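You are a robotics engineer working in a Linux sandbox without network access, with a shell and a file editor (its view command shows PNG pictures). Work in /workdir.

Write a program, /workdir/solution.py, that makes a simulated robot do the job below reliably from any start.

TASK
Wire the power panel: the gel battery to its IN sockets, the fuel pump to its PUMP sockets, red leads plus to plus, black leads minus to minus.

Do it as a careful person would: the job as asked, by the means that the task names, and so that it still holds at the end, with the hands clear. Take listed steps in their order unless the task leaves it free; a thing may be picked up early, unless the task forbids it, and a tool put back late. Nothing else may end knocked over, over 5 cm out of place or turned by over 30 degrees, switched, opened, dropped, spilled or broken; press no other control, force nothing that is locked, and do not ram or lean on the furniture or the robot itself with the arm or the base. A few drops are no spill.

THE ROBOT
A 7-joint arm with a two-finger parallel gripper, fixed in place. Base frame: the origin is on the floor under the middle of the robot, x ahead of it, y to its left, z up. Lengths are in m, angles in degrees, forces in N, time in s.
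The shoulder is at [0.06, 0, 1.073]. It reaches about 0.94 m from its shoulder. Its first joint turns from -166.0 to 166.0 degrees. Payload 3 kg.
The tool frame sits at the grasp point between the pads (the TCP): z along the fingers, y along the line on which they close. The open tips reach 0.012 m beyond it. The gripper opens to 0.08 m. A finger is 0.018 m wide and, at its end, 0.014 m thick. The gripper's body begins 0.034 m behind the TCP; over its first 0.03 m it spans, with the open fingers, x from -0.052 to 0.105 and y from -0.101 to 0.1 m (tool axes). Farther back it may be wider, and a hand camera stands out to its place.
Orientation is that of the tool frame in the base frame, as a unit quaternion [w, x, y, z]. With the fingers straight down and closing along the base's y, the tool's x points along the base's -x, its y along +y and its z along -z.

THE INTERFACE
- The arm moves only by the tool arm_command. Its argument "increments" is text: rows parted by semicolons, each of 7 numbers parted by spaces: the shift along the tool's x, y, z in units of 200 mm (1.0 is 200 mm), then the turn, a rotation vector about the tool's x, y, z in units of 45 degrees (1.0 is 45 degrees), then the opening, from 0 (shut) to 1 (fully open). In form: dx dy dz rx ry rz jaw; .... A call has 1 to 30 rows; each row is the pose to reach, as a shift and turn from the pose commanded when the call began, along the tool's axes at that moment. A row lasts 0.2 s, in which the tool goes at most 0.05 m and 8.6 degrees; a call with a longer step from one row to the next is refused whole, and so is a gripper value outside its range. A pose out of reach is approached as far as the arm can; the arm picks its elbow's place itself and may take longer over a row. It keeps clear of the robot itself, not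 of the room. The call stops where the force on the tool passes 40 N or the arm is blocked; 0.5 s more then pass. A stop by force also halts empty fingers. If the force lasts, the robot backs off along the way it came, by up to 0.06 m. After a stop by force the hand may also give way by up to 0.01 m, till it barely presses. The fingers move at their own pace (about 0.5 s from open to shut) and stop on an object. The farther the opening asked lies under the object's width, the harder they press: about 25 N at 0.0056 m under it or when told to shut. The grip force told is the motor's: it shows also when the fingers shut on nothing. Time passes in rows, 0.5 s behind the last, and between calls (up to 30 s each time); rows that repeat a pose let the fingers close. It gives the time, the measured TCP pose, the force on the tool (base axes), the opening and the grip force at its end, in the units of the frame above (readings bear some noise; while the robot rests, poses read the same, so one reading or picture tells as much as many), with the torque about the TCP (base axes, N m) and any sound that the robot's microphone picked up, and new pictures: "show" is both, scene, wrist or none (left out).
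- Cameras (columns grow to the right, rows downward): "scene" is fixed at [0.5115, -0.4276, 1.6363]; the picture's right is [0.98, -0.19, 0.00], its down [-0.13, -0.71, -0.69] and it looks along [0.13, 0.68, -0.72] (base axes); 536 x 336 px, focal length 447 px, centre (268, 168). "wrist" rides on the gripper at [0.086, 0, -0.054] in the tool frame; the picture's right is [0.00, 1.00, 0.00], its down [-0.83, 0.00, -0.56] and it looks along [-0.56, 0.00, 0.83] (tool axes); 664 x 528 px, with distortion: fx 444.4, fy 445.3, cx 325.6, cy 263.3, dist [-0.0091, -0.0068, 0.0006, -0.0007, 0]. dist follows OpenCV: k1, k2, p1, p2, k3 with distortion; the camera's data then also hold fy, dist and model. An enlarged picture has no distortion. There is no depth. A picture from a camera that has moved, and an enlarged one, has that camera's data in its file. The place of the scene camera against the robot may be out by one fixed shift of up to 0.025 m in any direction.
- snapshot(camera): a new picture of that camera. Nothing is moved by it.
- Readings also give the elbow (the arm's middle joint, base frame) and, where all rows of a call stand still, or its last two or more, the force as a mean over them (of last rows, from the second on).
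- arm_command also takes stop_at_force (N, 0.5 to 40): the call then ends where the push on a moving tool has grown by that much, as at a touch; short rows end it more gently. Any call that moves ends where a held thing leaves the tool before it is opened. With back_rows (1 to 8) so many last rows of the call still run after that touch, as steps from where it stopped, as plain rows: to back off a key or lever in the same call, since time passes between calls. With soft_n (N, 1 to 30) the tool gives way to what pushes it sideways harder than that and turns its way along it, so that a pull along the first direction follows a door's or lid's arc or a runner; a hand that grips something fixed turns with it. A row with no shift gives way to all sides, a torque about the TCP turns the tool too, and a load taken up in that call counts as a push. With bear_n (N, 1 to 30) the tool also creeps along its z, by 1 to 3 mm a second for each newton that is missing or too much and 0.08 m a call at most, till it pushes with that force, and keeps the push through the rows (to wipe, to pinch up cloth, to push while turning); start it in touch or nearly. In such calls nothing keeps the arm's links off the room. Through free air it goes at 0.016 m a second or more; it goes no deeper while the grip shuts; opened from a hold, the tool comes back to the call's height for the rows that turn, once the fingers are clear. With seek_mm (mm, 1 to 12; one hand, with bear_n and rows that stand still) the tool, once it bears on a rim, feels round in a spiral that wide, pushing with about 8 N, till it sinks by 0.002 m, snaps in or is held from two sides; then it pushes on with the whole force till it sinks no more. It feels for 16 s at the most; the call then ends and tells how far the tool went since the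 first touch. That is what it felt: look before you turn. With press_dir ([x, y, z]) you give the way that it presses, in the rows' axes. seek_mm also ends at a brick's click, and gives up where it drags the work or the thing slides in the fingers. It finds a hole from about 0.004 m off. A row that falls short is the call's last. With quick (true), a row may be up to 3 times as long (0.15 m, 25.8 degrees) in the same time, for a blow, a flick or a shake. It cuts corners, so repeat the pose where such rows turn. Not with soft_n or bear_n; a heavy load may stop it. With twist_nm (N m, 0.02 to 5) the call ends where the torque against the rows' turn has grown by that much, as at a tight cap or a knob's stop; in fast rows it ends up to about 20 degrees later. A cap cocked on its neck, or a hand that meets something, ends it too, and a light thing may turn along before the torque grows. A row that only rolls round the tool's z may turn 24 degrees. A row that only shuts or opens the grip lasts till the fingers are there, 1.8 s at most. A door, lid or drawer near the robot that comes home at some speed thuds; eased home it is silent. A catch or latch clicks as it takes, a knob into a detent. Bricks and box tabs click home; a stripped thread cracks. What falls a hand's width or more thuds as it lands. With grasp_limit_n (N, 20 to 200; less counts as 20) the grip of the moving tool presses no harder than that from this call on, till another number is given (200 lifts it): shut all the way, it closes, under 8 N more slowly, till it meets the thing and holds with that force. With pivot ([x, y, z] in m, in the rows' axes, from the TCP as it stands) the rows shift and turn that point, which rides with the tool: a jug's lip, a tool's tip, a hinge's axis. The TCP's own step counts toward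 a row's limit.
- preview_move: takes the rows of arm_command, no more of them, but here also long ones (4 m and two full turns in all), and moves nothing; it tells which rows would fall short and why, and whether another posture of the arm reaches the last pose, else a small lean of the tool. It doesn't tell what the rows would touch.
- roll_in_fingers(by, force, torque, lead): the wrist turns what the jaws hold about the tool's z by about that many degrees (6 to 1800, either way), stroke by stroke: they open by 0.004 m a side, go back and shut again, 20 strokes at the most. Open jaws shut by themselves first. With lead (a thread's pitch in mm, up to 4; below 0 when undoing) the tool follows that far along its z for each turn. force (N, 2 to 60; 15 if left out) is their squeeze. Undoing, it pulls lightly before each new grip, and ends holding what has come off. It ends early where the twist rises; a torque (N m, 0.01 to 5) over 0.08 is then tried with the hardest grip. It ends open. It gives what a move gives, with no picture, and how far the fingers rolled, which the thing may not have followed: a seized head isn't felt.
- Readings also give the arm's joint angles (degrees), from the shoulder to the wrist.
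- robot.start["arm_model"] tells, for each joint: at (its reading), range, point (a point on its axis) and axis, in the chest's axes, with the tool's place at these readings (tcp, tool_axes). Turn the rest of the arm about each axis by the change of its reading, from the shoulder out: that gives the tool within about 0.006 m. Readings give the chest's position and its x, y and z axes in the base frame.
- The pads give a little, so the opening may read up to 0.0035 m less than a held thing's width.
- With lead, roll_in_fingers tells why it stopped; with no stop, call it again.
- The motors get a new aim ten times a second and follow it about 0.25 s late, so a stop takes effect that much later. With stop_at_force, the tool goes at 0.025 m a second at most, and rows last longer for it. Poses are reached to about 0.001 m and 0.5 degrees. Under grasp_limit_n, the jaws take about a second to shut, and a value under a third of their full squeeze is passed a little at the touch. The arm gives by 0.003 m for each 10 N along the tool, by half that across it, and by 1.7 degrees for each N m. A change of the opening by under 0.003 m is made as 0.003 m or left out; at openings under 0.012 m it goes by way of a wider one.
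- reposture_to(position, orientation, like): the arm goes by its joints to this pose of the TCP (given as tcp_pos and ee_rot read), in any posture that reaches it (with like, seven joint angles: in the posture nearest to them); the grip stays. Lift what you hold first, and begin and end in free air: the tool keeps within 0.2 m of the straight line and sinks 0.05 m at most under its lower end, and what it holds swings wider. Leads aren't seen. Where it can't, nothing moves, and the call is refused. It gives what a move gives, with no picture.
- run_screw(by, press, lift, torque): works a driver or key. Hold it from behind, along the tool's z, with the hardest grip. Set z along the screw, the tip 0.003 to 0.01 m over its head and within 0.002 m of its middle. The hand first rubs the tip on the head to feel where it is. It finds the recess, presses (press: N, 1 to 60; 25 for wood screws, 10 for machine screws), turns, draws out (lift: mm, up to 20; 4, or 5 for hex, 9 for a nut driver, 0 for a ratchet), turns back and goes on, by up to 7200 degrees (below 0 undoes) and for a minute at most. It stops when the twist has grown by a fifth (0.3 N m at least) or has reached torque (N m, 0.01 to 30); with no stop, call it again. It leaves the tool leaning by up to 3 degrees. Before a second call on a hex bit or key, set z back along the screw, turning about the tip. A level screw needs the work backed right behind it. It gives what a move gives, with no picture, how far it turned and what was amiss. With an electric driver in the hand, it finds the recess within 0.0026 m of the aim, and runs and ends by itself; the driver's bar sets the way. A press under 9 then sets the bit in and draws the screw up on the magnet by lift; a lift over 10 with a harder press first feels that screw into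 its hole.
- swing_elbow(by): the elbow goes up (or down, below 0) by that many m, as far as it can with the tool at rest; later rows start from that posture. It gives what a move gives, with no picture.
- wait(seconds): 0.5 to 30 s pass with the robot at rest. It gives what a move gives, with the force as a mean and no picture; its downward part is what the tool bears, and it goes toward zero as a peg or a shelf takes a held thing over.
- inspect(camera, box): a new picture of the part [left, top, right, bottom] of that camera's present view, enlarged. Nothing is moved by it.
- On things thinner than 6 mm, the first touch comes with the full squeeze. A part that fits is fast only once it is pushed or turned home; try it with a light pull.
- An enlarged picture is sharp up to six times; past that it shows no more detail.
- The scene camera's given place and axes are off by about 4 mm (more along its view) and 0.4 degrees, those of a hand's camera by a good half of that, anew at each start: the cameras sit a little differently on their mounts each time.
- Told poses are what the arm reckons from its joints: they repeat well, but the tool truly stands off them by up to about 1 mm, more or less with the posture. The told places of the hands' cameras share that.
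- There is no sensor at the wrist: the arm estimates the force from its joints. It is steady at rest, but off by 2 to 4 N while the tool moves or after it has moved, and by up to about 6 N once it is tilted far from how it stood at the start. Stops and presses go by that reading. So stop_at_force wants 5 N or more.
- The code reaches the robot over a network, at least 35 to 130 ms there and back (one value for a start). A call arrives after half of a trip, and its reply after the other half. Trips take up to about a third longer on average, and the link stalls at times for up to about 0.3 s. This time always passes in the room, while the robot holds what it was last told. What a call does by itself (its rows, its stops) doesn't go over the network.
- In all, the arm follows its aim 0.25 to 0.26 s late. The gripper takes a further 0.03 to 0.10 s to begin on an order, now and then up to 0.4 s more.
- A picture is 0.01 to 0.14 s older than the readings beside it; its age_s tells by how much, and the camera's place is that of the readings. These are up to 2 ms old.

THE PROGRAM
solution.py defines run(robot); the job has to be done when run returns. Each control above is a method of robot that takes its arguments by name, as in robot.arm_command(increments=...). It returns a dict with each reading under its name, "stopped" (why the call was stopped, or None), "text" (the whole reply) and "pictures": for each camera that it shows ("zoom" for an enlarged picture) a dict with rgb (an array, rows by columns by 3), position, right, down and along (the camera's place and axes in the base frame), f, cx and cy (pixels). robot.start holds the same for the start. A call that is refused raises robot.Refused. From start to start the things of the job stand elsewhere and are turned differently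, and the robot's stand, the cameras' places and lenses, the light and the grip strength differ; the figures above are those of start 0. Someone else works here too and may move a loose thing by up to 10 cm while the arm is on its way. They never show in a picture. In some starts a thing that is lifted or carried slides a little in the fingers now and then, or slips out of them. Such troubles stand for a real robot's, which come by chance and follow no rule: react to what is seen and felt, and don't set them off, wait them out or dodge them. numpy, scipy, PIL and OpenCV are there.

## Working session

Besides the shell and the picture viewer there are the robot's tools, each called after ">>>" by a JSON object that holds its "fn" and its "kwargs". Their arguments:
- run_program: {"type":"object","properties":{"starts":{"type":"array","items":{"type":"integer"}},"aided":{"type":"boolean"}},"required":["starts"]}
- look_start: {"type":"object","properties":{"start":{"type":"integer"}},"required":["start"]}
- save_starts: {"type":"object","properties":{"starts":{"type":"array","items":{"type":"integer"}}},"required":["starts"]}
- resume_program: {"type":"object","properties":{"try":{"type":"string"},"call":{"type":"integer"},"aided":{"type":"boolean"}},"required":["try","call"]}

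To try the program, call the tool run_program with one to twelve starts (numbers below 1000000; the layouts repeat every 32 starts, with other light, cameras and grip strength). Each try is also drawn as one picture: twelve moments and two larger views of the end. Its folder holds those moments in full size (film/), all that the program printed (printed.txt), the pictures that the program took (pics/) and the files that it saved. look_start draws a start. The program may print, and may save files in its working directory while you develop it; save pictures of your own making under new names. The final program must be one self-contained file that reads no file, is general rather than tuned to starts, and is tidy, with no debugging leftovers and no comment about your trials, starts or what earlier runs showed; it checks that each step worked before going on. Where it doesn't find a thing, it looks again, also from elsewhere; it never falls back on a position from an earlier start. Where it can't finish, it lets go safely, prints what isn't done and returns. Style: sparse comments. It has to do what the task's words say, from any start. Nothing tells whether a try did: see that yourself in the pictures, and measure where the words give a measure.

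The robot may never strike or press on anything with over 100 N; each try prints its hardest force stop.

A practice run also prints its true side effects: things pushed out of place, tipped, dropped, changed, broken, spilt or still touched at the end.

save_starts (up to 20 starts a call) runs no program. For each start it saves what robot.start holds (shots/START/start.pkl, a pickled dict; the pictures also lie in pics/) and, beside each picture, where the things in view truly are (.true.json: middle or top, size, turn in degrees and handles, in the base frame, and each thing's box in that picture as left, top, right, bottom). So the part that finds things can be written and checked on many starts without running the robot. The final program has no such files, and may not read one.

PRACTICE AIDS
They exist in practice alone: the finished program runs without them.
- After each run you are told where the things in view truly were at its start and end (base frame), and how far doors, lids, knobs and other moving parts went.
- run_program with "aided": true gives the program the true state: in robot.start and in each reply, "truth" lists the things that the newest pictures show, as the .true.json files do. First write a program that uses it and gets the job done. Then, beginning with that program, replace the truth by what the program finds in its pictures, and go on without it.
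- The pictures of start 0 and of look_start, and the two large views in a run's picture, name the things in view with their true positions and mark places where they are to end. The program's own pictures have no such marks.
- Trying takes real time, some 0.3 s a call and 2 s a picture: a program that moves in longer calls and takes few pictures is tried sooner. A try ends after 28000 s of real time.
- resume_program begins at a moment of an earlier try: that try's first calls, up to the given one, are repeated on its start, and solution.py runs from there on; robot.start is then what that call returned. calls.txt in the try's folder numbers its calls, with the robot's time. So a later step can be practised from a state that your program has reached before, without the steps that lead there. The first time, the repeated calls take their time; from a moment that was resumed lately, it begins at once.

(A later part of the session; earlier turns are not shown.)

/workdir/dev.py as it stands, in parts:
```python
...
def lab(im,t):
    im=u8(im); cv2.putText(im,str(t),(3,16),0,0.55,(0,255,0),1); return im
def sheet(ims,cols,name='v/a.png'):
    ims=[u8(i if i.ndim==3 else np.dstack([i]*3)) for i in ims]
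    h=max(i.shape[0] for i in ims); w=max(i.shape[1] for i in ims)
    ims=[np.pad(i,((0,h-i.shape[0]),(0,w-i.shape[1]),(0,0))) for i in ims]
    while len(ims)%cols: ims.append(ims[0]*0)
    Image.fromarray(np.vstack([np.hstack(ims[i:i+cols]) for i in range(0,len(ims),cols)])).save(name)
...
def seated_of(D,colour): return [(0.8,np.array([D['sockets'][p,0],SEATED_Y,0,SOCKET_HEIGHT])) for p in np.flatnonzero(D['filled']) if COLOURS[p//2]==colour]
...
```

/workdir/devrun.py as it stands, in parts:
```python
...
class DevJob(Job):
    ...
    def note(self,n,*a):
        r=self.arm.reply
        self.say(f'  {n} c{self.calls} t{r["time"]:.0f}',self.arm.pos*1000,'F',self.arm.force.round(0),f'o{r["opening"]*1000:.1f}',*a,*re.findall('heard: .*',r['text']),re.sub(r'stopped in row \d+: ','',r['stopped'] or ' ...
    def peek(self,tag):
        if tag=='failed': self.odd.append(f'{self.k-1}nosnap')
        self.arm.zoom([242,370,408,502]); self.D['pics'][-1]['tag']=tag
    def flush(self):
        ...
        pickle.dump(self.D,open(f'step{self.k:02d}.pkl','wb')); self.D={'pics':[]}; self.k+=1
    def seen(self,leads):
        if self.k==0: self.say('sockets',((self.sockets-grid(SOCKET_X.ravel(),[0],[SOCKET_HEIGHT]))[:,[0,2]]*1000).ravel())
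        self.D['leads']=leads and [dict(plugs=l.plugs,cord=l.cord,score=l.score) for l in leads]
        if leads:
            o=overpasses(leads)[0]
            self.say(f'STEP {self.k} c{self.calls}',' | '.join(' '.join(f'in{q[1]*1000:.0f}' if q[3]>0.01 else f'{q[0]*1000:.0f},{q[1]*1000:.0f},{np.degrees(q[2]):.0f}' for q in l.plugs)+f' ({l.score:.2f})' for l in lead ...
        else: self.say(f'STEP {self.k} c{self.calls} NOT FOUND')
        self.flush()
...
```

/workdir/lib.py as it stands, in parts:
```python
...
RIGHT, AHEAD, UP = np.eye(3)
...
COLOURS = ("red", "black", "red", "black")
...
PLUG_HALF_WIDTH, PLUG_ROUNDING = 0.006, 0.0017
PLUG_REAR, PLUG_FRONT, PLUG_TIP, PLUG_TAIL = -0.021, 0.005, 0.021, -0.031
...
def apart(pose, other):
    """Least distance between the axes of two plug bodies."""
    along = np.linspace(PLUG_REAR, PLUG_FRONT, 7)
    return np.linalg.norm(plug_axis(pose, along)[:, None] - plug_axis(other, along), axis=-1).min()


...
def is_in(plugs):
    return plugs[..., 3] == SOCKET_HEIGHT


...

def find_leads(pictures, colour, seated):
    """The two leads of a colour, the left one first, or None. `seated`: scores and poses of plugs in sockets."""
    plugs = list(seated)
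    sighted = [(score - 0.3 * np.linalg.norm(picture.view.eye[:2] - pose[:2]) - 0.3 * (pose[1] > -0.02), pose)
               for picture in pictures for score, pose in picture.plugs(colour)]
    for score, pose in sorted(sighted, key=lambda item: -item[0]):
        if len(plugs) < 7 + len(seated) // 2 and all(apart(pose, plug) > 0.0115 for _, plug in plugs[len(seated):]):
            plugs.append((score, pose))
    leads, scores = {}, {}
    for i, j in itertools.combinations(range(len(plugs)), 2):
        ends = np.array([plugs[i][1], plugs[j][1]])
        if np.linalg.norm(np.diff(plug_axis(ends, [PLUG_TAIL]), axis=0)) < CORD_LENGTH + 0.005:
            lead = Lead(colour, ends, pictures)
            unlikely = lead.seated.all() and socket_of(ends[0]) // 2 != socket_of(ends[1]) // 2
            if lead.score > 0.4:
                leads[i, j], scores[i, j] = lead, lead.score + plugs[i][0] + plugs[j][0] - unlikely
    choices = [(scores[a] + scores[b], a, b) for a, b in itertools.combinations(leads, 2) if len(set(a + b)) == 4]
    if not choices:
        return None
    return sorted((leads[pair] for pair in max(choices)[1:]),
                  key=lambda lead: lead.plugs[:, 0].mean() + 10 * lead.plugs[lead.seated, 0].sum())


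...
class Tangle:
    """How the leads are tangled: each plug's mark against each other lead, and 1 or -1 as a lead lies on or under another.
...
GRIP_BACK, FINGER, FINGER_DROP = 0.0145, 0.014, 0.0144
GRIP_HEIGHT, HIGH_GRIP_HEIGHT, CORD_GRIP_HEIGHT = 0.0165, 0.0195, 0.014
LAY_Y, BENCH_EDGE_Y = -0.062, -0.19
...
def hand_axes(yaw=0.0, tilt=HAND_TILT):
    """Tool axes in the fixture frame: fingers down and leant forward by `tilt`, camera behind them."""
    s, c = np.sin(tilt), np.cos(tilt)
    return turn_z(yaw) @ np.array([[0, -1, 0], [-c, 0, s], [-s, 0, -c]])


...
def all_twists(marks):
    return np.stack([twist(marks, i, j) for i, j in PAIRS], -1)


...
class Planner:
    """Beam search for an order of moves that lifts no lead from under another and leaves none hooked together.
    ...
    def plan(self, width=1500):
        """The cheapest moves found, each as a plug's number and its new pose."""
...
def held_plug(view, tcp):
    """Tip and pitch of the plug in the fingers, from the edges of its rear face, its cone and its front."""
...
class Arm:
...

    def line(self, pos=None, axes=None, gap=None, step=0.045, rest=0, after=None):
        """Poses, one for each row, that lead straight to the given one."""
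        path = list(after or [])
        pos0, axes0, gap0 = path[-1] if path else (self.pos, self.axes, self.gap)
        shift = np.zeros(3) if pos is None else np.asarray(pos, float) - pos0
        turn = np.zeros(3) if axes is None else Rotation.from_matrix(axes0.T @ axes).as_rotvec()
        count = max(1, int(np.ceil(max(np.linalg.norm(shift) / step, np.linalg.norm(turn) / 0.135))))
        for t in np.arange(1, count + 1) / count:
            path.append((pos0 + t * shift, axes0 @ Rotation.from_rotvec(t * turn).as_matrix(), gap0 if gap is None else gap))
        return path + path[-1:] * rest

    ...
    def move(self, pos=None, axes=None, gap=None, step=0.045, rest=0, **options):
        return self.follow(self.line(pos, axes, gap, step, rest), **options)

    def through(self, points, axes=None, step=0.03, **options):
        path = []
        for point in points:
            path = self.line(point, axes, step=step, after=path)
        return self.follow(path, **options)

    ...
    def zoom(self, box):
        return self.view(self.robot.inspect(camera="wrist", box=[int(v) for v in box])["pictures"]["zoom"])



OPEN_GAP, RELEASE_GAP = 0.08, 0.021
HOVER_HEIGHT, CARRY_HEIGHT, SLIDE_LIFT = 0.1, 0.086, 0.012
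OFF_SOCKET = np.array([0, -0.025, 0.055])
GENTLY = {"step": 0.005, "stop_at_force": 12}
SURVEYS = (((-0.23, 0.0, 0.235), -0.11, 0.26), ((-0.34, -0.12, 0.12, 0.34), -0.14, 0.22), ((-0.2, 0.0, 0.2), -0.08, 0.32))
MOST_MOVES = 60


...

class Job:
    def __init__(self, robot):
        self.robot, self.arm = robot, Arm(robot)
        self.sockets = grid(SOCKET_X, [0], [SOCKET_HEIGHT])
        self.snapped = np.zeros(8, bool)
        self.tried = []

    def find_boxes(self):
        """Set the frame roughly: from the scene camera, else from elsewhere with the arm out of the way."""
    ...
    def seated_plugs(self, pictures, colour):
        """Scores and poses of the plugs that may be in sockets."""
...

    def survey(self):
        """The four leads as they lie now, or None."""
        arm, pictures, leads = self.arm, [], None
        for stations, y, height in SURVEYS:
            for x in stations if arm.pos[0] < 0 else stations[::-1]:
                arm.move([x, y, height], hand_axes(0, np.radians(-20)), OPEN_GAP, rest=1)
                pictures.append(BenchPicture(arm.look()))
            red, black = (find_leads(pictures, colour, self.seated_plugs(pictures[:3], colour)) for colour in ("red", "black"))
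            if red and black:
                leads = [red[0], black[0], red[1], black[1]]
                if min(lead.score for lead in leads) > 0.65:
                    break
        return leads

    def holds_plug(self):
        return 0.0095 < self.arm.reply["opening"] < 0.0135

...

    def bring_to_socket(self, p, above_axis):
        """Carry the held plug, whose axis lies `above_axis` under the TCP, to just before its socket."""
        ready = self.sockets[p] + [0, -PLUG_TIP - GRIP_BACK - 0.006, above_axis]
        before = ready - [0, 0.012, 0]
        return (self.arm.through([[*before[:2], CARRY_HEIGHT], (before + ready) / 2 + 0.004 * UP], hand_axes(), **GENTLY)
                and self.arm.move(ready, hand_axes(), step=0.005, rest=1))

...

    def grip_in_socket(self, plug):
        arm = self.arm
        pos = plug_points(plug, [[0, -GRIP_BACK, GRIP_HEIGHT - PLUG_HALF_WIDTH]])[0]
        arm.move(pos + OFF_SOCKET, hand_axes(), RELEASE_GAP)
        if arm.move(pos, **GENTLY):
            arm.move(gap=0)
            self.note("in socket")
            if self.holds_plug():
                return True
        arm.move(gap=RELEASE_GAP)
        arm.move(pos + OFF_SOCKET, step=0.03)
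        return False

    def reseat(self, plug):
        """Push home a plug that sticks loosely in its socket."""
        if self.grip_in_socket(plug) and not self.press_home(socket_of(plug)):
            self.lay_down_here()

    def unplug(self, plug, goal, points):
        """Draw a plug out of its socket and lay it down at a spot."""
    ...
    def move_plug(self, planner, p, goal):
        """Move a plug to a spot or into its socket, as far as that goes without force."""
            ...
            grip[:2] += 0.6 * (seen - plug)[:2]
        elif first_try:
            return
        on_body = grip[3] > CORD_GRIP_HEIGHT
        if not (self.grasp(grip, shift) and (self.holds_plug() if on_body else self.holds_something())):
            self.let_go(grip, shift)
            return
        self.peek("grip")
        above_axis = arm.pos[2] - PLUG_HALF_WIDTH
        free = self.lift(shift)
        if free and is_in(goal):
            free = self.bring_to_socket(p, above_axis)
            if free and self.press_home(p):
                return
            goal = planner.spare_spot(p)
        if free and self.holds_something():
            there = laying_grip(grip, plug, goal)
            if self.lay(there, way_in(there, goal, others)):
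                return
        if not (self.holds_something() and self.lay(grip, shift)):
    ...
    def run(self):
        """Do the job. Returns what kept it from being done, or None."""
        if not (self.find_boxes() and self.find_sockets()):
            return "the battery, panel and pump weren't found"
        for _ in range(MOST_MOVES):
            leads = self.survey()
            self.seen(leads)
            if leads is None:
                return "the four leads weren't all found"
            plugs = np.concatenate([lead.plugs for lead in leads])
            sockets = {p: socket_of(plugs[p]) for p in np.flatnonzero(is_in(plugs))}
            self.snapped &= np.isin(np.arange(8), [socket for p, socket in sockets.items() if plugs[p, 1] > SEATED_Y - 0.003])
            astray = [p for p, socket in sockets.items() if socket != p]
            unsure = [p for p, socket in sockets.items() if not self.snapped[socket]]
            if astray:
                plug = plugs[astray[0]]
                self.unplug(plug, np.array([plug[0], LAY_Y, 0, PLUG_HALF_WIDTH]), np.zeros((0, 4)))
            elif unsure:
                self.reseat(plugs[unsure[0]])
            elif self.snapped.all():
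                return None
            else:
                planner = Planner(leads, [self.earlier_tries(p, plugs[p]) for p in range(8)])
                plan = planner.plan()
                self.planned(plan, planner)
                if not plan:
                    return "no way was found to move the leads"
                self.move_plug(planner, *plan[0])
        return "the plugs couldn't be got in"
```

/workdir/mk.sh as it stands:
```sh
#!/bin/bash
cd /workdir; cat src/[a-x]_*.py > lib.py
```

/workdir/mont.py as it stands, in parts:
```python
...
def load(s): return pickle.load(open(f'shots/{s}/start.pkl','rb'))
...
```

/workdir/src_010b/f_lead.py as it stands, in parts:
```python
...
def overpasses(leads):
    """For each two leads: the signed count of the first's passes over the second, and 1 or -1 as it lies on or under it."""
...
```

```bash
cd /workdir && cat src/e_plug.py src/c_fix.py dev.py lg.sh lg2.sh t10.py
```

```text
# A plug's pose is (x, y, yaw, height). Its own y runs from the cord to the pin's tip.
PLUG_HALF_WIDTH, PLUG_ROUNDING = 0.006, 0.0017
PLUG_REAR, PLUG_FRONT, PLUG_TIP, PLUG_TAIL = -0.021, 0.005, 0.021, -0.031
SEATED_Y = -0.006


def wrap(angle):
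    return (angle + np.pi) % (2 * np.pi) - np.pi


def plug_points(poses, points):
    x, y, yaw, height = np.moveaxis(np.asarray(poses, float)[..., None], -2, 0)
    across, along, up = np.moveaxis(np.asarray(points, float), -1, 0)
    cos, sin = np.cos(yaw), np.sin(yaw)
    return np.stack([x + cos * across - sin * along, y + sin * across + cos * along, height + up], -1)


def plug_axis(poses, along):
    return plug_points(poses, grid([0], along, [0]))


def poses_around(pose, step):
    steps = np.arange(-3, 4) * step
    return pose + grid(steps, steps, 50 * steps, [0])


def apart(pose, other):
    """Least distance between the axes of two plug bodies."""
    along = np.linspace(PLUG_REAR, PLUG_FRONT, 7)
    return np.linalg.norm(plug_axis(pose, along)[:, None] - plug_axis(other, along), axis=-1).min()


class BenchPicture:
    """Finds plugs and cords in a picture of the bench."""

    def __init__(self, view):
        self.view = view
        self.log = blur(np.log(view.rgb + 8), 0.6)
        r, g, b = np.moveaxis(blur(view.rgb, 0.7), -1, 0)
        red = (r - g - np.maximum(g - b, 0)) / (r + 25)
        shade = self.off_bench(self.log.mean(-1))
        tint = self.off_bench(blur(self.log[..., 2] - self.log[..., 1], 1.3))
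        black = np.maximum(ramp(-shade, 0.08, 0.35), ramp(-tint, 0.01, 0.04) * (1 - ramp(shade, 0.35, 0.5)))
        self.maps = {"red": ramp(red * (r / 255 + 0.1), 0.06, 0.13), "black": black * (1 - ramp(red, 0.06, 0.13))}
        self.red = blur(self.maps["red"], 1.3)
        self.dark = blur(self.log[..., 0], 0.9)
        self.found = {}

    @staticmethod
    def off_bench(image):
        return image - cv2.resize(ndimage.median_filter(blur(image, 2)[::8, ::8], 13), image.shape[::-1])

    def edge_score(self, poses, reach, pin):
        """How well all parts of a plug's outline show at each pose."""
        sight = plug_points(poses, [[0, -0.008, 0]])[:, 0] - self.view.eye
        across = np.cos(poses[:, 2]) * sight[:, 0] + np.sin(poses[:, 2]) * sight[:, 1]
        normal = np.stack([-sight[:, 2], 0 * across, across], -1)[:, None] / np.hypot(across, sight[:, 2])[:, None, None]
        corner = (PLUG_HALF_WIDTH - PLUG_ROUNDING) * np.sign(normal) + PLUG_ROUNDING * normal
        steps = np.linspace(0, 1, 5)[:, None]
        along = np.array([0.0, 1.0, 0.0])
        parts = []
        for side in (-1, 1):
            parts += [((-0.018 + 0.02 * steps) * along + side * corner, normal),
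                      ((0.012 + 0.007 * steps) * along + side * 0.002 * normal, normal),
                      ((-0.0255 - 0.005 * steps) * along + side * (0.0038 - 0.001 * steps) * normal, normal)]
        for y in (PLUG_FRONT - 0.0005, PLUG_REAR + 0.0005):
            parts.append(((steps - 0.5) * [0.008, 0, 0] + [0, y, 0.0055] + 0 * normal, along + 0 * normal))
        points = np.concatenate([p for p, _ in parts], 1)
        offsets = reach * np.concatenate([n + 0 * p for p, n in parts], 1)
        step = (self.view.sample(plug_points(poses, points + offsets), self.log)
                - self.view.sample(plug_points(poses, points - offsets), self.log))
        step = np.sqrt((step ** 2).mean(-1))
        strength = (step / (step + 0.2)).reshape(len(poses), len(parts), -1).mean(-1)
        return np.exp(np.average(np.log(strength + 0.02), 1, [2, pin, 1, 2, pin, 1, 2 * pin, 2]))

    def colour_score(self, poses, colour, pin):
        """How well the body and cone have the colour, and how much the pin shines."""
        def values(xs, ys, z, image):
            return self.view.sample(plug_points(poses, grid(xs, ys, [z])), image).reshape(len(poses), len(xs), -1)

        body = values([-0.0035, 0, 0.0035], [-0.017, -0.008, 0.001], 0.006, self.maps[colour]).mean((1, 2))
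        cone = values([0], [-0.026, -0.029, -0.032], 0.001, self.maps[colour]).mean((1, 2))
        left, *middle, right = values([-0.004, -0.0008, 0, 0.0008, 0.004], np.linspace(0.01, 0.018, 4), 0.001,
                                      self.log[..., 1].copy()).swapaxes(0, 1)
        shine = ramp(np.max(middle, 0) - np.maximum(left, right), 0.05, 0.35).mean(-1)
        filled = body ** 2 if colour == "red" else np.sqrt(np.minimum(2 * body, 1))
        return filled * np.sqrt(np.minimum(1.5 * cone, 1)) * (0.4 + 0.6 * shine if pin else 1)

    def fit(self, poses, colour, pin=True):
        """Score and pose of the best plug among or next to the poses; `pin` tells whether its pin should show."""
        scores = self.edge_score(poses, 0.0013, pin) * self.colour_score(poses, colour, pin)
        pose = poses[scores.argmax()]
        if scores.max() > 0.15:
            for step, reach in ((0.0006, 0.0008), (0.00025, 0.0006)):
                poses = poses_around(pose, step)
                pose = poses[self.edge_score(poses, reach, pin).argmax()]
        return float((self.edge_score(pose[None], 0.0011, pin) * self.colour_score(pose[None], colour, pin))[0]), pose

    def plug_in(self, x, colour):
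        """Score and pose of a plug that sticks in the socket at x."""
        poses = grid(x + np.arange(-1, 2) * 0.001, SEATED_Y + np.arange(-14, 3) * 0.001, [-0.04, 0, 0.04], [SOCKET_HEIGHT])
        score, pose = self.fit(poses, colour, False)
        top = plug_points(pose, grid([0], np.linspace(-0.018, 0.003, 22), [PLUG_HALF_WIDTH]))
        mottle = np.abs(np.diff(self.view.sample(top, self.log) @ [[1, 1], [0, 0], [0, -1]], axis=0)).sum()
        return score * self.view.sees(top).all() * (1 - ramp(mottle, 1.8, 2.4)), pose

    def cord_score(self, points, normal, colour):
        """How well a cord of the colour shows at the points, running across `normal`."""
        if colour == "red":
            return self.view.sample(points, self.red)
        beside = [np.maximum(*(self.view.sample(points + side * reach * normal, self.dark) for reach in (0.0038, 0.007)))
                  for side in (-1, 1)]
        depth = np.maximum(np.minimum(*beside) - self.view.sample(points, self.dark) - 0.02, 0)
        return np.minimum(1.3 * depth / (depth + 0.1), 1) * self.view.sees(points)

    def cord_map(self, colour):
        if colour == "red":
            return self.red
        return ramp(cv2.morphologyEx(self.dark, cv2.MORPH_BLACKHAT, np.ones((13, 13))), 0.05, 0.25)

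    def blobs(self, colour):
        """Poses where a patch of the colour has about a plug body's shape."""
        xs, ys = np.arange(-0.5, 0.5, 0.0015), np.arange(-0.26, 0.08, 0.0015)
        points = grid(xs, ys, [PLUG_HALF_WIDTH]).reshape(len(xs), len(ys), 3)
        free = (points[..., 1] < -0.008) | (np.abs(points[..., 0]) > 0.33)
        flat = (self.view.sample(points, self.maps[colour]) * self.view.sees(points) * free).astype(np.float32)
        dx, dy = np.mgrid[-15:16, -15:16] * 0.0015
        yaws, responses = np.radians(np.arange(0, 180, 15)), []
        for yaw in yaws:
            across, along = np.abs(dx * np.cos(yaw) + dy * np.sin(yaw)), np.abs(dy * np.cos(yaw) - dx * np.sin(yaw))
            inside, beside = (across < 0.0065) & (along < 0.014), (across > 0.011) & (across < 0.016) & (along < 0.014)
            responses.append(cv2.filter2D(flat, -1, inside / inside.sum() - 0.5 * beside / beside.sum()))
        best = np.max(responses, 0)
        i, j = np.nonzero((best == ndimage.maximum_filter(best, 11)) & (best > 0.35))
        order = np.argsort(-best[i, j])[:24]
        return np.c_[xs[i], ys[j], yaws[np.argmax(responses, 0)[i, j]]][order]

    def plugs(self, colour):
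        """Scores and poses of the loose plugs of one colour."""
        if colour in self.found:
            return self.found[colour]
        tries = grid(np.arange(-4, 5) * 0.0015, np.arange(-7, 8) * 0.002, np.radians([-18, -9, 0, 9, 18]))
        found = []
        for x, y, yaw in self.blobs(colour):
            poses = []
            for heading in (yaw, yaw + np.pi):
                body = [x, y] + tries[:, :2] @ turn_z(heading)[:2, :2].T
                yaws = wrap(heading + tries[:, 2])
                poses.append(np.c_[body + 0.008 * np.c_[-np.sin(yaws), np.cos(yaws)], yaws, np.full(len(yaws), PLUG_HALF_WIDTH)])
            found.append(self.fit(np.concatenate(poses), colour))
        kept = self.found[colour] = []
        for score, pose in sorted(found, key=lambda item: -item[0]):
            whole = self.view.sees(plug_axis(pose, [PLUG_TIP, PLUG_TAIL]), 4).all()
            corners = plug_points(pose, grid([-0.004, 0.004], [PLUG_REAR, PLUG_FRONT], [0]))
            on_board = np.any((corners[:, 1] > -0.008) & (np.abs(corners[:, 0]) < 0.32))
            if score > 0.2 and whole and not on_board and all(apart(pose, other) > 0.0115 for _, other in kept):
                kept.append((score, pose))
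        return kept

def find_fixture(view):
    """Rough frame of the row of boxes, from the yellow pump and the blue panel beside it."""
    rgb = blur(view.rgb, 0.8)
    red, green, blue = np.moveaxis(rgb, -1, 0)
    top = rgb.max(-1) + 20
    yellow = ramp((green - blue) / top, 0.3, 0.45) * ramp(green / (red + 1), 0.62, 0.72)
    navy = ramp((blue - red) / top, 0.15, 0.35)
    plain = 1 - ramp(np.ptp(rgb, axis=-1) / top, 0.15, 0.3)
    wood = ramp((red - blue) / top, 0.15, 0.3)
    maps = [blur(m, 1.0) for m in (yellow, navy, plain, wood)]
    heights = [0.02, 0.05, 0.08]
    parts = [
        (0, grid(np.linspace(0.198, 0.293, 6), [0], heights), 2.0),
        (1, grid(np.linspace(-0.116, 0.151, 12), [0], heights), 2.0),
        (2, grid(np.linspace(-0.11, 0.145, 10), [0.012, 0.045], [0.097]), 1.0),
        (2, grid(np.linspace(0.205, 0.285, 4), [0.012, 0.035], [0.097]), 0.5),
        (2, grid(np.linspace(-0.295, -0.16, 6), [0], heights), 0.5),
        (2, grid(np.linspace(-0.12, 0.3, 12), [-0.022], [0]), 1.0),
        (3, grid(np.linspace(-0.31, 0.31, 14), [-0.005], [0.006]), 0.5),
    ]

    def best_of(poses):
        cos, sin = np.cos(poses[:, 2:]), np.sin(poses[:, 2:])
        total = np.zeros(len(poses))
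        for index, points, weight in parts:
            x, y, z = points.T
            world = np.stack([poses[:, :1] + cos * x - sin * y, poses[:, 1:2] + sin * x + cos * y,
                              np.tile(BENCH_HEIGHT + z, (len(poses), 1))], -1)
            total += weight * (view.sample(world, maps[index]) * view.sees(world)).mean(1)
        facing = (poses[:, 1] - view.eye[1]) * cos[:, 0] - (poses[:, 0] - view.eye[0]) * sin[:, 0] > 0
        total *= facing / sum(weight for *_, weight in parts)
        return total.max(), poses[total.argmax()]

    count, _, stats, centres = cv2.connectedComponentsWithStats((yellow > 0.5).astype(np.uint8))
    found = []
    for k in sorted(range(1, count), key=lambda k: -stats[k, cv2.CC_STAT_AREA])[:4]:
        pump = view.on_plane(centres[k], 2, BENCH_HEIGHT + 0.055)
        if np.hypot(*pump[:2]) > 1.3:
            continue
        dx, dy, yaw = grid(np.arange(0.215, 0.28, 0.01), np.arange(-0.02, 0.041, 0.01), np.radians(np.arange(0, 360, 2))).T
        poses = np.c_[pump[0] - np.cos(yaw) * dx + np.sin(yaw) * dy, pump[1] - np.sin(yaw) * dx - np.cos(yaw) * dy, yaw]
        steps = np.arange(-4, 5)
        found.append(best_of(best_of(poses)[1] + grid(steps * 0.003, steps * 0.003, steps * 0.008)))
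    score, pose = max(found, key=lambda item: item[0], default=(0, None))
    return (Frame([pose[0], pose[1], BENCH_HEIGHT], turn_z(pose[2])), score) if score > 0.7 else (None, score)

import pickle,glob,re,time
from lib import *
from PIL import Image
np.set_printoptions(precision=3,suppress=True,linewidth=200)
def datas(pat='007'):
    for f in sorted(glob.glob(f'runs/{pat}_start*/data.pkl'),key=lambda f:int(re.findall(r'start(\d+)',f)[0])):
        yield int(re.findall(r'start(\d+)',f)[0]),pickle.load(open(f,'rb'))
def u8(a): return np.ascontiguousarray(np.clip(a,0,255).astype(np.uint8))
def lab(im,t):
    im=u8(im); cv2.putText(im,str(t),(3,16),0,0.55,(0,255,0),1); return im
def sheet(ims,cols,name='v/a.png'):
    ims=[u8(i if i.ndim==3 else np.dstack([i]*3)) for i in ims]
    h=max(i.shape[0] for i in ims); w=max(i.shape[1] for i in ims)
    ims=[np.pad(i,((0,h-i.shape[0]),(0,w-i.shape[1]),(0,0))) for i in ims]
    while len(ims)%cols: ims.append(ims[0]*0)
    Image.fromarray(np.vstack([np.hstack(ims[i:i+cols]) for i in range(0,len(ims),cols)])).save(name)
def toolframe(rep): return Frame(rep['tcp_pos'],Rotation.from_quat(np.roll(rep['ee_rot'],-1)).as_matrix())
def fyaw(fr): return np.arctan2(fr.axes[1,0],fr.axes[0,0])
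def prep(D):
    sh=D['shots']; S=camera_shift([View(sh[f's{i}']['pic'],toolframe(sh[f's{i}']['reply'])) for i in range(3)],0.08)
    fr=Frame(D['frame'][0],turn_z(D['frame'][1])); fr=refine_fixture(fr,[View(sh[f's{i}']['pic'],fr,S) for i in range(3)])
    return S,fr
def truth_plugs(D,fr):
    T={}
    for s in D['shots'].values():
        for t in s['truth']:
            if 'plug' in t['name']: T[tuple(t['centre'])]=t
    P=[]
    for t in T.values():
        c=fr.local(t['centre']); yaw=(np.radians(t['yaw'])-fyaw(fr)+np.pi)%(2*np.pi)-np.pi
        P.append((t['name'].split()[0],np.array([c[0],c[1],yaw])))
    return sorted(P,key=lambda p:p[1][0])
def prep(D):
    sh=D['shots']; ns=[n for n in sh if n[0]=='s']; S=camera_shift([View(sh[n]['pic'],toolframe(sh[n]['reply'])) for n in ns],0.08)
    fr=Frame(D['frame'][0],turn_z(D['frame'][1])); fr=refine_fixture(fr,[View(sh[n]['pic'],fr,S) for n in ns])
    return S,fr
def top(v,x0,x1,y0,y1,cell,z=0.003,image=None):
    xs,ys=np.arange(x0,x1,cell),np.arange(y1,y0,-cell)
    return np.swapaxes(v.sample(grid(xs,ys,[z]).reshape(len(xs),len(ys),3),image),0,1)
def draw(leads,pics,cell=0.001,x0=-0.42,x1=0.46):
    xs,ys=np.arange(x0,x1,cell),np.arange(0.03,-0.27,-cell); G=grid(xs,ys,[0.003]).reshape(len(xs),len(ys),3)
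    k=np.argmin([abs(G[...,0]-p.view.eye[0]) for p in pics],0)
    im=u8(np.swapaxes(sum(p.view.sample(G)*(k==i)[...,None] for i,p in enumerate(pics)),0,1))
    px=lambda p:np.round(np.c_[(p[:,0]-x0)/cell,(0.03-p[:,1])/cell]).astype(np.int32)
    for i,l in enumerate(leads):
        c=[(255,255,0),(0,255,0),(255,0,255),(0,255,255)][i%4]
        cv2.polylines(im,[px(l.strand()[1:-1])],False,c,1)
    return im
def show_plan(plan): return ' '.join(f"{'rb'[p//2%2]}{p//2}{'LR'[p%2]}"+('!' if q[3]>0.01 else f"@{q[0]*100:.0f}") for p,q in plan)
def step(run,k):
    D=pickle.load(open(f'runs/{run}/step{k:02d}.pkl','rb')); D['fr']=Frame(*D['frame'])
    for p in D['pics']: p['view']=View(p['pic'],D['fr'],D['shift'])
    D['survey']=[p for p in D['pics'] if p['pos'][2]>0.24 and not p['tag']]
    return D
def tplugs(D,pics=None):
    T={}
    for p in pics or D['survey']:
        for t in p['truth'] or []:
            if 'plug' in t['name']:
                c=D['fr'].local(t['centre'])
                if all(np.linalg.norm(c-k)>0.004 for k in T): T[tuple(c)]=(t['name'].split()[0],np.array([c[0],c[1],wrap(np.radians(t['yaw'])-fyaw(D['fr'])),c[2]]),t['tilt'])
    return sorted(T.values(),key=lambda t:t[1][0])
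def annotated(D,i):
    p=D['survey'][i]; im=u8(p['pic']['rgb']).copy()
    for k,l in enumerate(D['leads'] or []):
        for q in np.round(p['view'].pixels(l['cord'][::2])).astype(int): cv2.circle(im,tuple(map(int,q)),1,[(255,255,0),(0,255,0),(0,0,255),(0,255,255)][k],-1)
    return im[::-1,::-1]
def three(run,k):
    D=step(run,k); o=np.argsort([p['pos'][0] for p in D['survey']])
    return [lab(annotated(D,i)[60:480],f'{run} {k}') for i in o]
def seated_of(D,colour): return [(0.8,np.array([D['sockets'][p,0],SEATED_Y,0,SOCKET_HEIGHT])) for p in np.flatnonzero(D['filled']) if COLOURS[p//2]==colour]
def leads_of(D):
    B=[BenchPicture(p['view']) for p in D['survey']]; r,b=[find_leads(B,c,seated_of(D,c)) for c in ('red','black')]
    L=[r[0],b[0],r[1],b[1]] if r and b else None
    D['leads']=L and [dict(cord=l.cord,plugs=l.plugs) for l in L]; return L
def tv(run,k,x0=-0.36,x1=0.36,cell=0.0008,y0=-0.22,ann=True):
    D=step(run,k); V=[p['view'] for p in D['survey'][:3]]
    xs,ys=np.arange(x0,x1,cell),np.arange(0.02,y0,-cell); G=grid(xs,ys,[0.003]).reshape(len(xs),len(ys),3)
    n=np.argmin([abs(G[...,0]-v.eye[0]) for v in V],0)
    im=u8(1.3*np.swapaxes(sum(v.sample(G)*(n==i)[...,None] for i,v in enumerate(V)),0,1))
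    for i,l in enumerate(D['leads'] or [] if ann else []):
        for q in l['cord'][::2]:
            v=min(V,key=lambda v:abs(q[0]-v.eye[0])); q=v.on_plane(v.pixels(q),2,0.003)
            cv2.circle(im,(int((q[0]-x0)/cell),int((0.02-q[1])/cell)),1,[(255,255,0),(0,255,0),(0,0,255),(0,255,255)][i],-1)
    return lab(im,f'{run[4:]} {k}')
def saved_leads(D):
    B=[BenchPicture(p['view']) for p in D['survey']]
    return [Lead(COLOURS[i],list(l['plugs']),B) for i,l in enumerate(D['leads'])]
def explain(P,pl):
    st,pa,la=P.start,P.marks,P.layers; out=[]
    for p,q in pl:
        _,ns,npa,nl,c=P.moves(st,pa,la,p); k=[k for k in range(len(ns)) if np.allclose(P.places[p,ns[k,p]],q)][0]
        h=P.hindrance(st,p,q[3]>0.01)[0]; st,pa,la=ns[k:k+1],npa[k:k+1],nl[k:k+1]; out.append(f'{show_plan([(p,q)])}({c[k]:.1f}'+(f' h{h:.1f}' if h>0.3 else '')+(' T'+''.join(map(str,all_twists(pa)[0])) if all_twists(pa).max()>1 else '')+')')
    return ' '.join(out)
#!/bin/bash
# lg.sh run from to : compact log
awk -v a=$2 -v b=$3 '/^STEP/{k=$2} k>=a && k<=b' runs/$1/log.txt | grep -v -e '^  down' -e KEYS -e '^sockets' | sed -E 's/ c[0-9]+ t[0-9]+//; s/ +/ /g; s/\[ /[/g; s/\. / /g; s/\.\]/]/g' | sed -E 's/^ plan (([^ ]+ ){1,4}).*/ plan \1/' | cut -c1-170
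#!/bin/bash
./lg.sh $1 $2 $3 | grep -e STEP -e plan -e STOP -e hover | sed -E 's/^ hover.* o[0-9.]+ /  g/; s/\[[-0-9. ]*\] $//; s/^ plan (([^ ]+ ?){1,3}).*/ \1/; s/^ STOP.*stopped in row [0-9]+: (.{24}).*/STOP \1/; s/ \[-?0 -?0\]//' | tr '\n' ' ' | sed 's/STEP /\n/g' | sed -E 's/ \([01]\.[0-9]+\)//g; s/ c[0-9]+//; s/in-[3-7]/in/g; s/ +/ /g' | tr -d "'" | cut -c1-220; echo
from dev import *
H=pickle.load(open('held.pkl','rb')); N={h['name']:h for h in H}
def V(h): return View(h['pic'],Frame(*h['fr']),h['shift'])
def ev(hs):
    R=[]
    for h in hs:
        tip,q=held_plug(V(h),np.zeros(3)); a=np.radians(h['tilt']-90)
        R.append([*(tip-h['c']-0.021*np.array([0,np.cos(a),np.sin(a)]))*1000,np.degrees(q-a),h['tilt']])
    return np.array(R)
for tag in 'rg':
    hs=[h for i,h in enumerate(H) if h['name'][-1]==tag and (tag=='r' or i%3==0 or h['tilt']<88)]; t=time.time(); R=ev(hs); print((time.time()-t)/len(hs))
    print(np.percentile(R,[2,10,50,90,98],axis=0).round(1))
    bad=[(h['name'],h['tilt'],int(r[2]),int(r[3])) for h,r in zip(hs,R) if abs(r[3]-np.median(R[:,3]))>2]; print(len(bad),len(hs),bad[:20])
```

```bash
cd /workdir && ./mk.sh && cat > t13.py <<'E'
from dev import *
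H=pickle.load(open('held.pkl','rb'))
print(H[0].keys(),len(H))
hs=[h for h in H if h['name'][-1]=='r']
print([ (h['name'],h['tilt']) for h in hs if h['tilt']<80])
sel=hs[:3]+[h for h in hs if h['tilt']<80][:3]
print(sel[0]['pic']['rgb'].shape, sel[0]['pic']['f'],sel[0]['pic']['cx'],sel[0]['pic']['cy'])
sheet([lab(cv2.resize(h['pic']['rgb'][::-1,::-1],None,fx=0.7,fy=0.7),f"{h['name']} {h['tilt']}") for h in sel],3)
E
python3 t13.py
```

```text
dict_keys(['name', 'pic', 'fr', 'shift', 'colour', 'c', 'tilt', 'yaw']) 543
[('1_33/15r', 72), ('1_38/10r', 73), ('1_51/15r', 73), ('1_51/16r', 72), ('1_51/19r', 76), ('1_51/20r', 73), ('1_51/21r', 76), ('1_51/22r', 76), ('1_51/23r', 73)]
(524, 664, 3) 1757.0 333.9 -421.0
```

View /workdir/v/a.png

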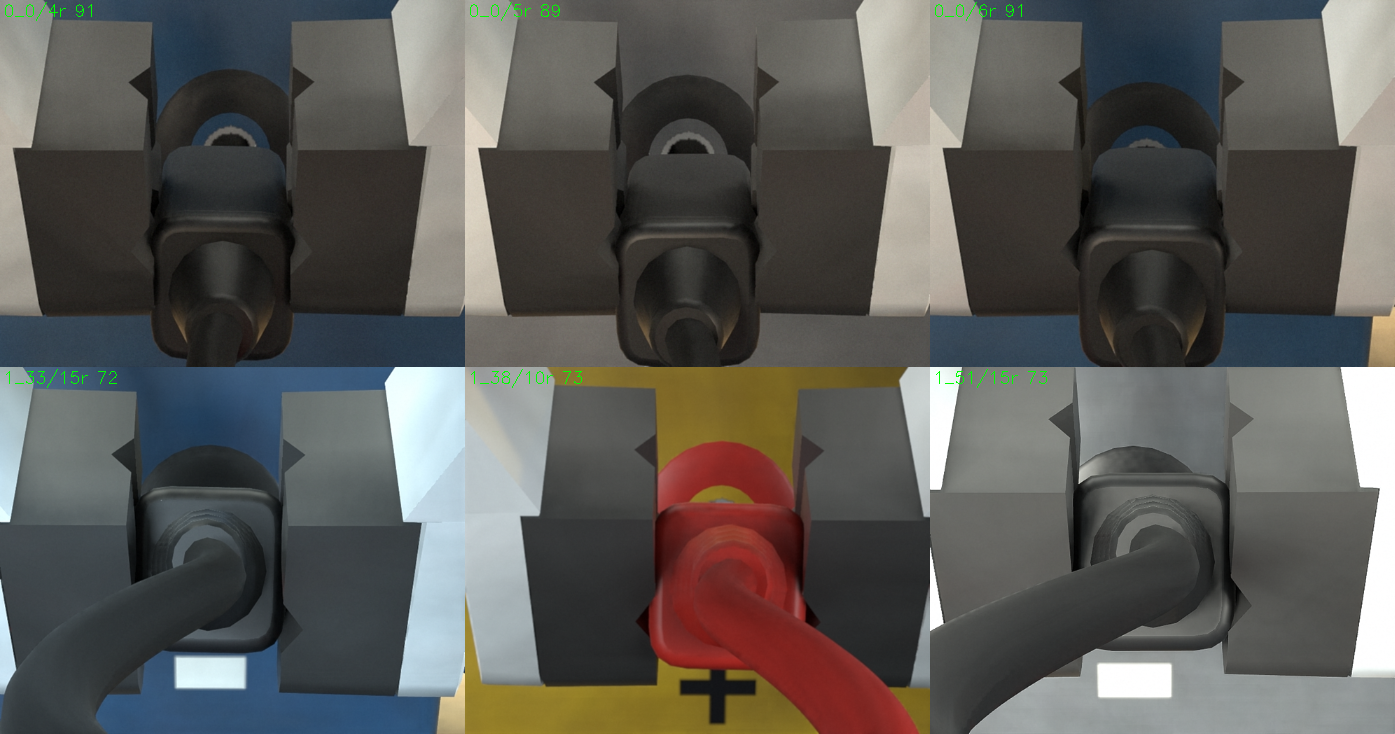

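```bash
cd /workdir && cp -r src src_011b && python3 - <<'E'
import re
p='src/n_job.py'; s=open(p).read()
s=s.replace('''MOST_MOVES = 60
''','''FINGERS_BOX = (242, 370, 408, 502)
MOST_MOVES = 60
''')
s=s.replace('''    def survey(self):
        """The four leads as they lie now, or None."""
''','''    def survey(self, recalled):
        """The four leads as they lie now, or None. `recalled`: the poses, by number, of plugs that were left lying."""
''')
s=s.replace('''            red, black = (find_leads(pictures, colour, self.seated_plugs(pictures[:3], colour)) for colour in ("red", "black"))
''','''            red, black = (find_leads(pictures, colour, self.seated_plugs(pictures[:3], colour),
                                     [pose for p, pose in recalled.items() if COLOURS[p // 2] == colour]) for colour in ("red", "black"))
''')
a=s.index('    def bring_to_socket'); b=s.index('    def grip_in_socket')
s=s[:a]+'''    def bring_to_socket(self, p):
        """Carry the held plug to its socket, look how it sits in the fingers, and aim it level at the hole."""
        arm = self.arm
        before = self.sockets[p] + [0, -PLUG_TIP - GRIP_BACK - 0.014, GRIP_HEIGHT - PLUG_HALF_WIDTH]
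        if not (arm.through([[before[0], before[1] - 0.004, CARRY_HEIGHT], before], hand_axes(), **GENTLY) and arm.move(rest=1)):
            return False
        view = arm.zoom(FINGERS_BOX)
        tip, pitch = held_plug(view, arm.pos)
        self.note("held", (tip - arm.pos) * 1000, f"{np.degrees(pitch):.1f}")
        pos, axes = pitched(arm.pos, arm.axes, tip, np.clip(np.radians(0.6) - pitch, -0.15, 0.36))
        return arm.move(pos + self.sockets[p] - 0.006 * AHEAD - tip, axes, rest=1, **GENTLY)

    def press_home(self, p):
        """Push the held plug in until it snaps and let it go; else draw it out again. True if it snapped."""
        arm, start = self.arm, self.arm.pos
        self.note("ready")
        self.peek("ready")
        arm.move(rest=2, bear_n=25, seek_mm=4, press_dir=list(arm.axes[1]))
        self.note("press")
        for rock in np.radians(np.diff([0, 3, 6, 0, -3, -6])):
            if arm.heard("snap") or not self.holds_plug():
                break
            arm.move(*pitched(arm.pos, arm.axes, self.sockets[p], rock), rest=4, bear_n=28, press_dir=list(arm.axes[1]))
            self.note("rock")
        self.snapped[p] = arm.heard("snap")
        if self.snapped[p]:
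            arm.move(gap=RELEASE_GAP)
            arm.move(arm.pos + OFF_SOCKET, step=0.03)
        else:
            self.peek("failed")
            arm.through([[start[0], LAY_Y + 0.008, start[2]], [start[0], LAY_Y, CARRY_HEIGHT]], step=0.008)
        return self.snapped[p]

'''+s[b:]
s=s.replace('''class Job:''','''def pitched(pos, axes, pivot, angle):
    """A pose turned nose up about a point."""
    turn = Rotation.from_rotvec(angle * RIGHT).as_matrix()
    return pivot + turn @ (pos - pivot), turn @ axes


class Job:''')
s=s.replace('''        above_axis = arm.pos[2] - PLUG_HALF_WIDTH
''','').replace('self.bring_to_socket(p, above_axis)','self.bring_to_socket(p)')
s=s.replace('''        for _ in range(MOST_MOVES):
            leads = self.survey()
            self.seen(leads)
            if leads is None:
                return "the four leads weren't all found"
            plugs = np.concatenate([lead.plugs for lead in leads])
''','''        recalled, tangle, moved = {}, None, None
        for _ in range(MOST_MOVES):
            leads = self.survey(recalled)
            if leads is None:
                self.seen(None, None)
                return "the four leads weren't all found"
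            plugs, tangle = np.concatenate([lead.plugs for lead in leads]), Tangle(leads, tangle, moved)
            self.seen(leads, tangle)
''')
s=s.replace('''                plug = plugs[astray[0]]
                self.unplug(plug, np.array([plug[0], LAY_Y, 0, PLUG_HALF_WIDTH]), np.zeros((0, 4)))
            elif unsure:
                self.reseat(plugs[unsure[0]])
''','''                moved = astray[0]
                self.unplug(plugs[moved], np.array([plugs[moved, 0], LAY_Y, 0, PLUG_HALF_WIDTH]), np.zeros((0, 4)))
            elif unsure:
                moved = unsure[0]
                self.reseat(plugs[moved])
''')
s=s.replace('Planner(leads, [self','Planner(leads, tangle, [self')
s=s.replace('''                self.move_plug(planner, *plan[0])
''','''                moved, goal = plan[0]
                self.move_plug(planner, moved, goal)
            recalled = {p: plugs[p] for p in np.flatnonzero(~is_in(plugs)) if p != moved}
''')
open(p,'w').write(s)

p='src/m_arm.py'; s=open(p).read()
s=s.replace('''    def line(self''','''    def heard(self, sound):
        return sound in str(self.reply.get("heard"))

    def line(self''')
open(p,'w').write(s)

p='src/f_lead.py'; s=open(p).read()
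s=s.replace('''def find_leads(pictures, colour, seated):
    """The two leads of a colour, the left one first, or None. `seated`: scores and poses of plugs in sockets."""
''','''def find_leads(pictures, colour, seated, recalled):
    """The two leads of a colour, the left one first, or None.

    `seated`: scores and poses of plugs in sockets. `recalled`: poses of plugs that may lie hidden under a cord.
    """
''')
s=s.replace('''    leads, scores = {}, {}
''','''    plugs += [(0.15, pose) for pose in recalled if all(apart(pose, plug) > 0.0115 or score < 0.15 for score, plug in plugs)]
    leads, scores = {}, {}
''')
s=s.replace('''    choices = [(scores[a] + scores[b], a, b) for a, b in itertools.combinations(leads, 2) if len(set(a + b)) == 4]
''','''    choices = [(scores[a] + scores[b], a, b) for a, b in itertools.combinations(leads, 2)
               if all(apart(plugs[i][1], plugs[j][1]) > 0.0115 for i, j in itertools.combinations(a + b, 2))]
''')
open(p,'w').write(s)

p='devrun.py'; s=open(p).read()
s=s.replace('def seen(self,leads):','def seen(self,leads,tangle):').replace('''            o=overpasses(leads)[0]
''','''            self.D.update(marks=tangle.marks,layers=tangle.layers)
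''').replace("{f'{i}/{j}':int(o[i,j]) for i,j in np.argwhere(o)}","'T'+''.join(map(str,all_twists(tangle.marks))),*[f'{i}/{j}' for i,j in np.argwhere(tangle.layers>0)]")
s=s.replace("        r=self.arm.reply\n","        r=self.arm.reply\n        if n=='rock': self.odd.append(f'{self.k-1}r')\n")
s=s.replace("'pics'][-1]['tag']=tag","'pics'][-1]['tag']=tag")
open(p,'w').write(s)
E
grep -n "find_leads" *.py | grep -v -e ^lib -e ^solution | cut -c1-160; ./mk.sh && cat lib.py devrun.py > solution.py && python3 -c "import solution"; cat t_plan.py | head -30
```

```text
dev.py:73:    B=[BenchPicture(p['view']) for p in D['survey']]; r,b=[find_leads(B,c,seated_of(D,c)) for c in ('red','black')]
old_job.py:41:        found = [find_leads(pictures, colour, [np.array([self.sockets[p, 0], SEATED_Y, 0, SOCKET_HEIGHT])
t_lead.py:6:    r,b=find_leads(pics,'red',[]),find_leads(pics,'black',[]); L=[r[0],b[0],r[1],b[1]]
from dev import *
import sys
def go(n,L):
    t=time.time(); T=Tangle(L); P=Planner(L,T,[[]]*8); t1=time.time(); pl=P.plan(); t2=time.time(); p,q=pl[0]; P.spare_spot(p); g=P.best_grip(p,q[3]>0.01)
    print(n,f'{t1-t:.1f}+{t2-t1:.1f}s',len(pl),round(P.cost,1),'g',g,all_twists(T.marks),'|',explain(P,pl))
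for r,s,k in eval(sys.argv[1]):
    go((s,k),saved_leads(step(f'{r:03d}_start{s}',k)))
```

```bash
cd /workdir && python3 - <<'E'
p='src/f_lead.py'; s=open(p).read()
s=s.replace('''if all(apart(pose, plug) > 0.0115 or score < 0.15 for score, plug in plugs)]''','''if all(np.linalg.norm((pose - plug) * [1, 1, 0.01, 1]) > 0.005 for _, plug in plugs)]''')
open(p,'w').write(s)
s=open('dev.py').read().replace("find_leads(B,c,seated_of(D,c))","find_leads(B,c,seated_of(D,c),[])"); open('dev.py','w').write(s)
E
./mk.sh && cat lib.py devrun.py > solution.py && python3 -c "import solution"
```

```text
(no output)
```

>>> {"fn": "run_program", "kwargs": {"starts": [51,55], "aided": true}}

```text
start 51: the program ran to its end; ended at 554 s after 324 calls; force stops 0; side effects: none; picture: runs/012_start51/film.png
truly, at the start (base frame, m): red lead middle [0.22, 0.431, 0.822]; red plug middle [0.191, 0.525, 0.826], turned -22.0 degrees; red plug middle [0.306, 0.479, 0.826], turned -22.0 degrees; black lead middle [0.428, 0.234, 0.822]; black plug middle [0.437, 0.332, 0.826], turned -44.0 degrees; black plug middle [0.526, 0.246, 0.826], turned -44.0 degrees; red lead middle [0.457, 0.141, 0.82]; red plug middle [0.446, 0.239, 0.826], turned -33.0 degrees; red plug middle [0.551, 0.172, 0.826], turned -32.0 degrees; black lead middle [0.679, 0.022, 0.822]; black plug middle [0.642, 0.113, 0.826], turned -16.0 degrees; black plug middle [0.761, 0.078, 0.826], turned -16.0 degrees
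truly, at the end (base frame, m): red lead middle [0.356, 0.405, 0.861]; red plug middle [0.366, 0.504, 0.868], turned -45.0 degrees; red plug middle [0.454, 0.415, 0.868], turned -45.0 degrees; black lead middle [0.38, 0.382, 0.858]; black plug middle [0.39, 0.48, 0.868], turned -45.0 degrees; black plug middle [0.479, 0.391, 0.868], turned -45.0 degrees; red lead middle [0.584, 0.179, 0.862]; red plug middle [0.589, 0.281, 0.868], turned -45.0 degrees; red plug middle [0.684, 0.185, 0.868], turned -45.0 degrees; black lead middle [0.608, 0.156, 0.86]; black plug middle [0.613, 0.257, 0.868], turned -45.0 degrees; black plug middle [0.708, 0.161, 0.868], turned -44.0 degrees; shop rag middle [0.834, 0.315, 0.823], its own corners [[0.69, 0.311, 0.823], [0.833, 0.175, 0.823], [0.971, 0.318, 0.824], [0.828, 0.454, 0.823]], 100% lying open
truly, parts that move: bench scale tare button slides from 0 (shut) to 2 (open) mm: -0 at the start, -0 to -0 on the way, -0 at the end; degreaser spray trigger turns from 0 (shut) to 20 (open) degrees: -0 at the start, -0 to -0 on the way, -0 at the end
None [1 1 1 1 1 1 1 1] moves 16 plan16

start 55: the program ran to its end; ended at 521 s after 306 calls; force stops 0; side effects: none; picture: runs/012_start55/film.png
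truly, at the start (base frame, m): red lead middle [0.346, 0.461, 0.824]; red plug middle [0.326, 0.558, 0.826], turned -28.0 degrees; red plug middle [0.436, 0.5, 0.826], turned -27.0 degrees; black lead middle [0.423, 0.362, 0.823]; black plug middle [0.472, 0.449, 0.826], turned -67.0 degrees; black plug middle [0.518, 0.333, 0.826], turned -68.0 degrees; red lead middle [0.569, 0.22, 0.822]; red plug middle [0.603, 0.315, 0.826], turned -52.0 degrees; red plug middle [0.659, 0.22, 0.826], turned -49.0 degrees; black lead middle [0.628, 0.159, 0.824]; black plug middle [0.631, 0.255, 0.826], turned -43.0 degrees; black plug middle [0.728, 0.178, 0.826], turned -41.0 degrees
truly, at the end (base frame, m): red lead middle [0.463, 0.44, 0.86]; red plug middle [0.472, 0.539, 0.868], turned -45.0 degrees; red plug middle [0.561, 0.45, 0.868], turned -45.0 degrees; black lead middle [0.494, 0.416, 0.843]; black plug middle [0.496, 0.515, 0.868], turned -45.0 degrees; black plug middle [0.585, 0.426, 0.868], turned -45.0 degrees; red lead middle [0.689, 0.214, 0.862]; red plug middle [0.695, 0.316, 0.868], turned -45.0 degrees; red plug middle [0.791, 0.221, 0.868], turned -45.0 degrees; black lead middle [0.714, 0.191, 0.859]; black plug middle [0.719, 0.292, 0.868], turned -45.0 degrees; black plug middle [0.815, 0.196, 0.868], turned -45.0 degrees; shop rag middle [0.94, 0.35, 0.823], its own corners [[0.797, 0.346, 0.823], [0.939, 0.21, 0.823], [1.077, 0.353, 0.824], [0.934, 0.489, 0.823]], 100% lying open; bench scale tare button middle [0.858, 0.477, 0.839], slid to -0.0 (shut 0.0, open 0.002)
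truly, parts that move: bench scale tare button slides from 0 (shut) to 2 (open) mm: -0 at the start, -0 to -0 on the way, -0 at the end
None [1 1 1 1 1 1 1 1] moves 15 plan11
```

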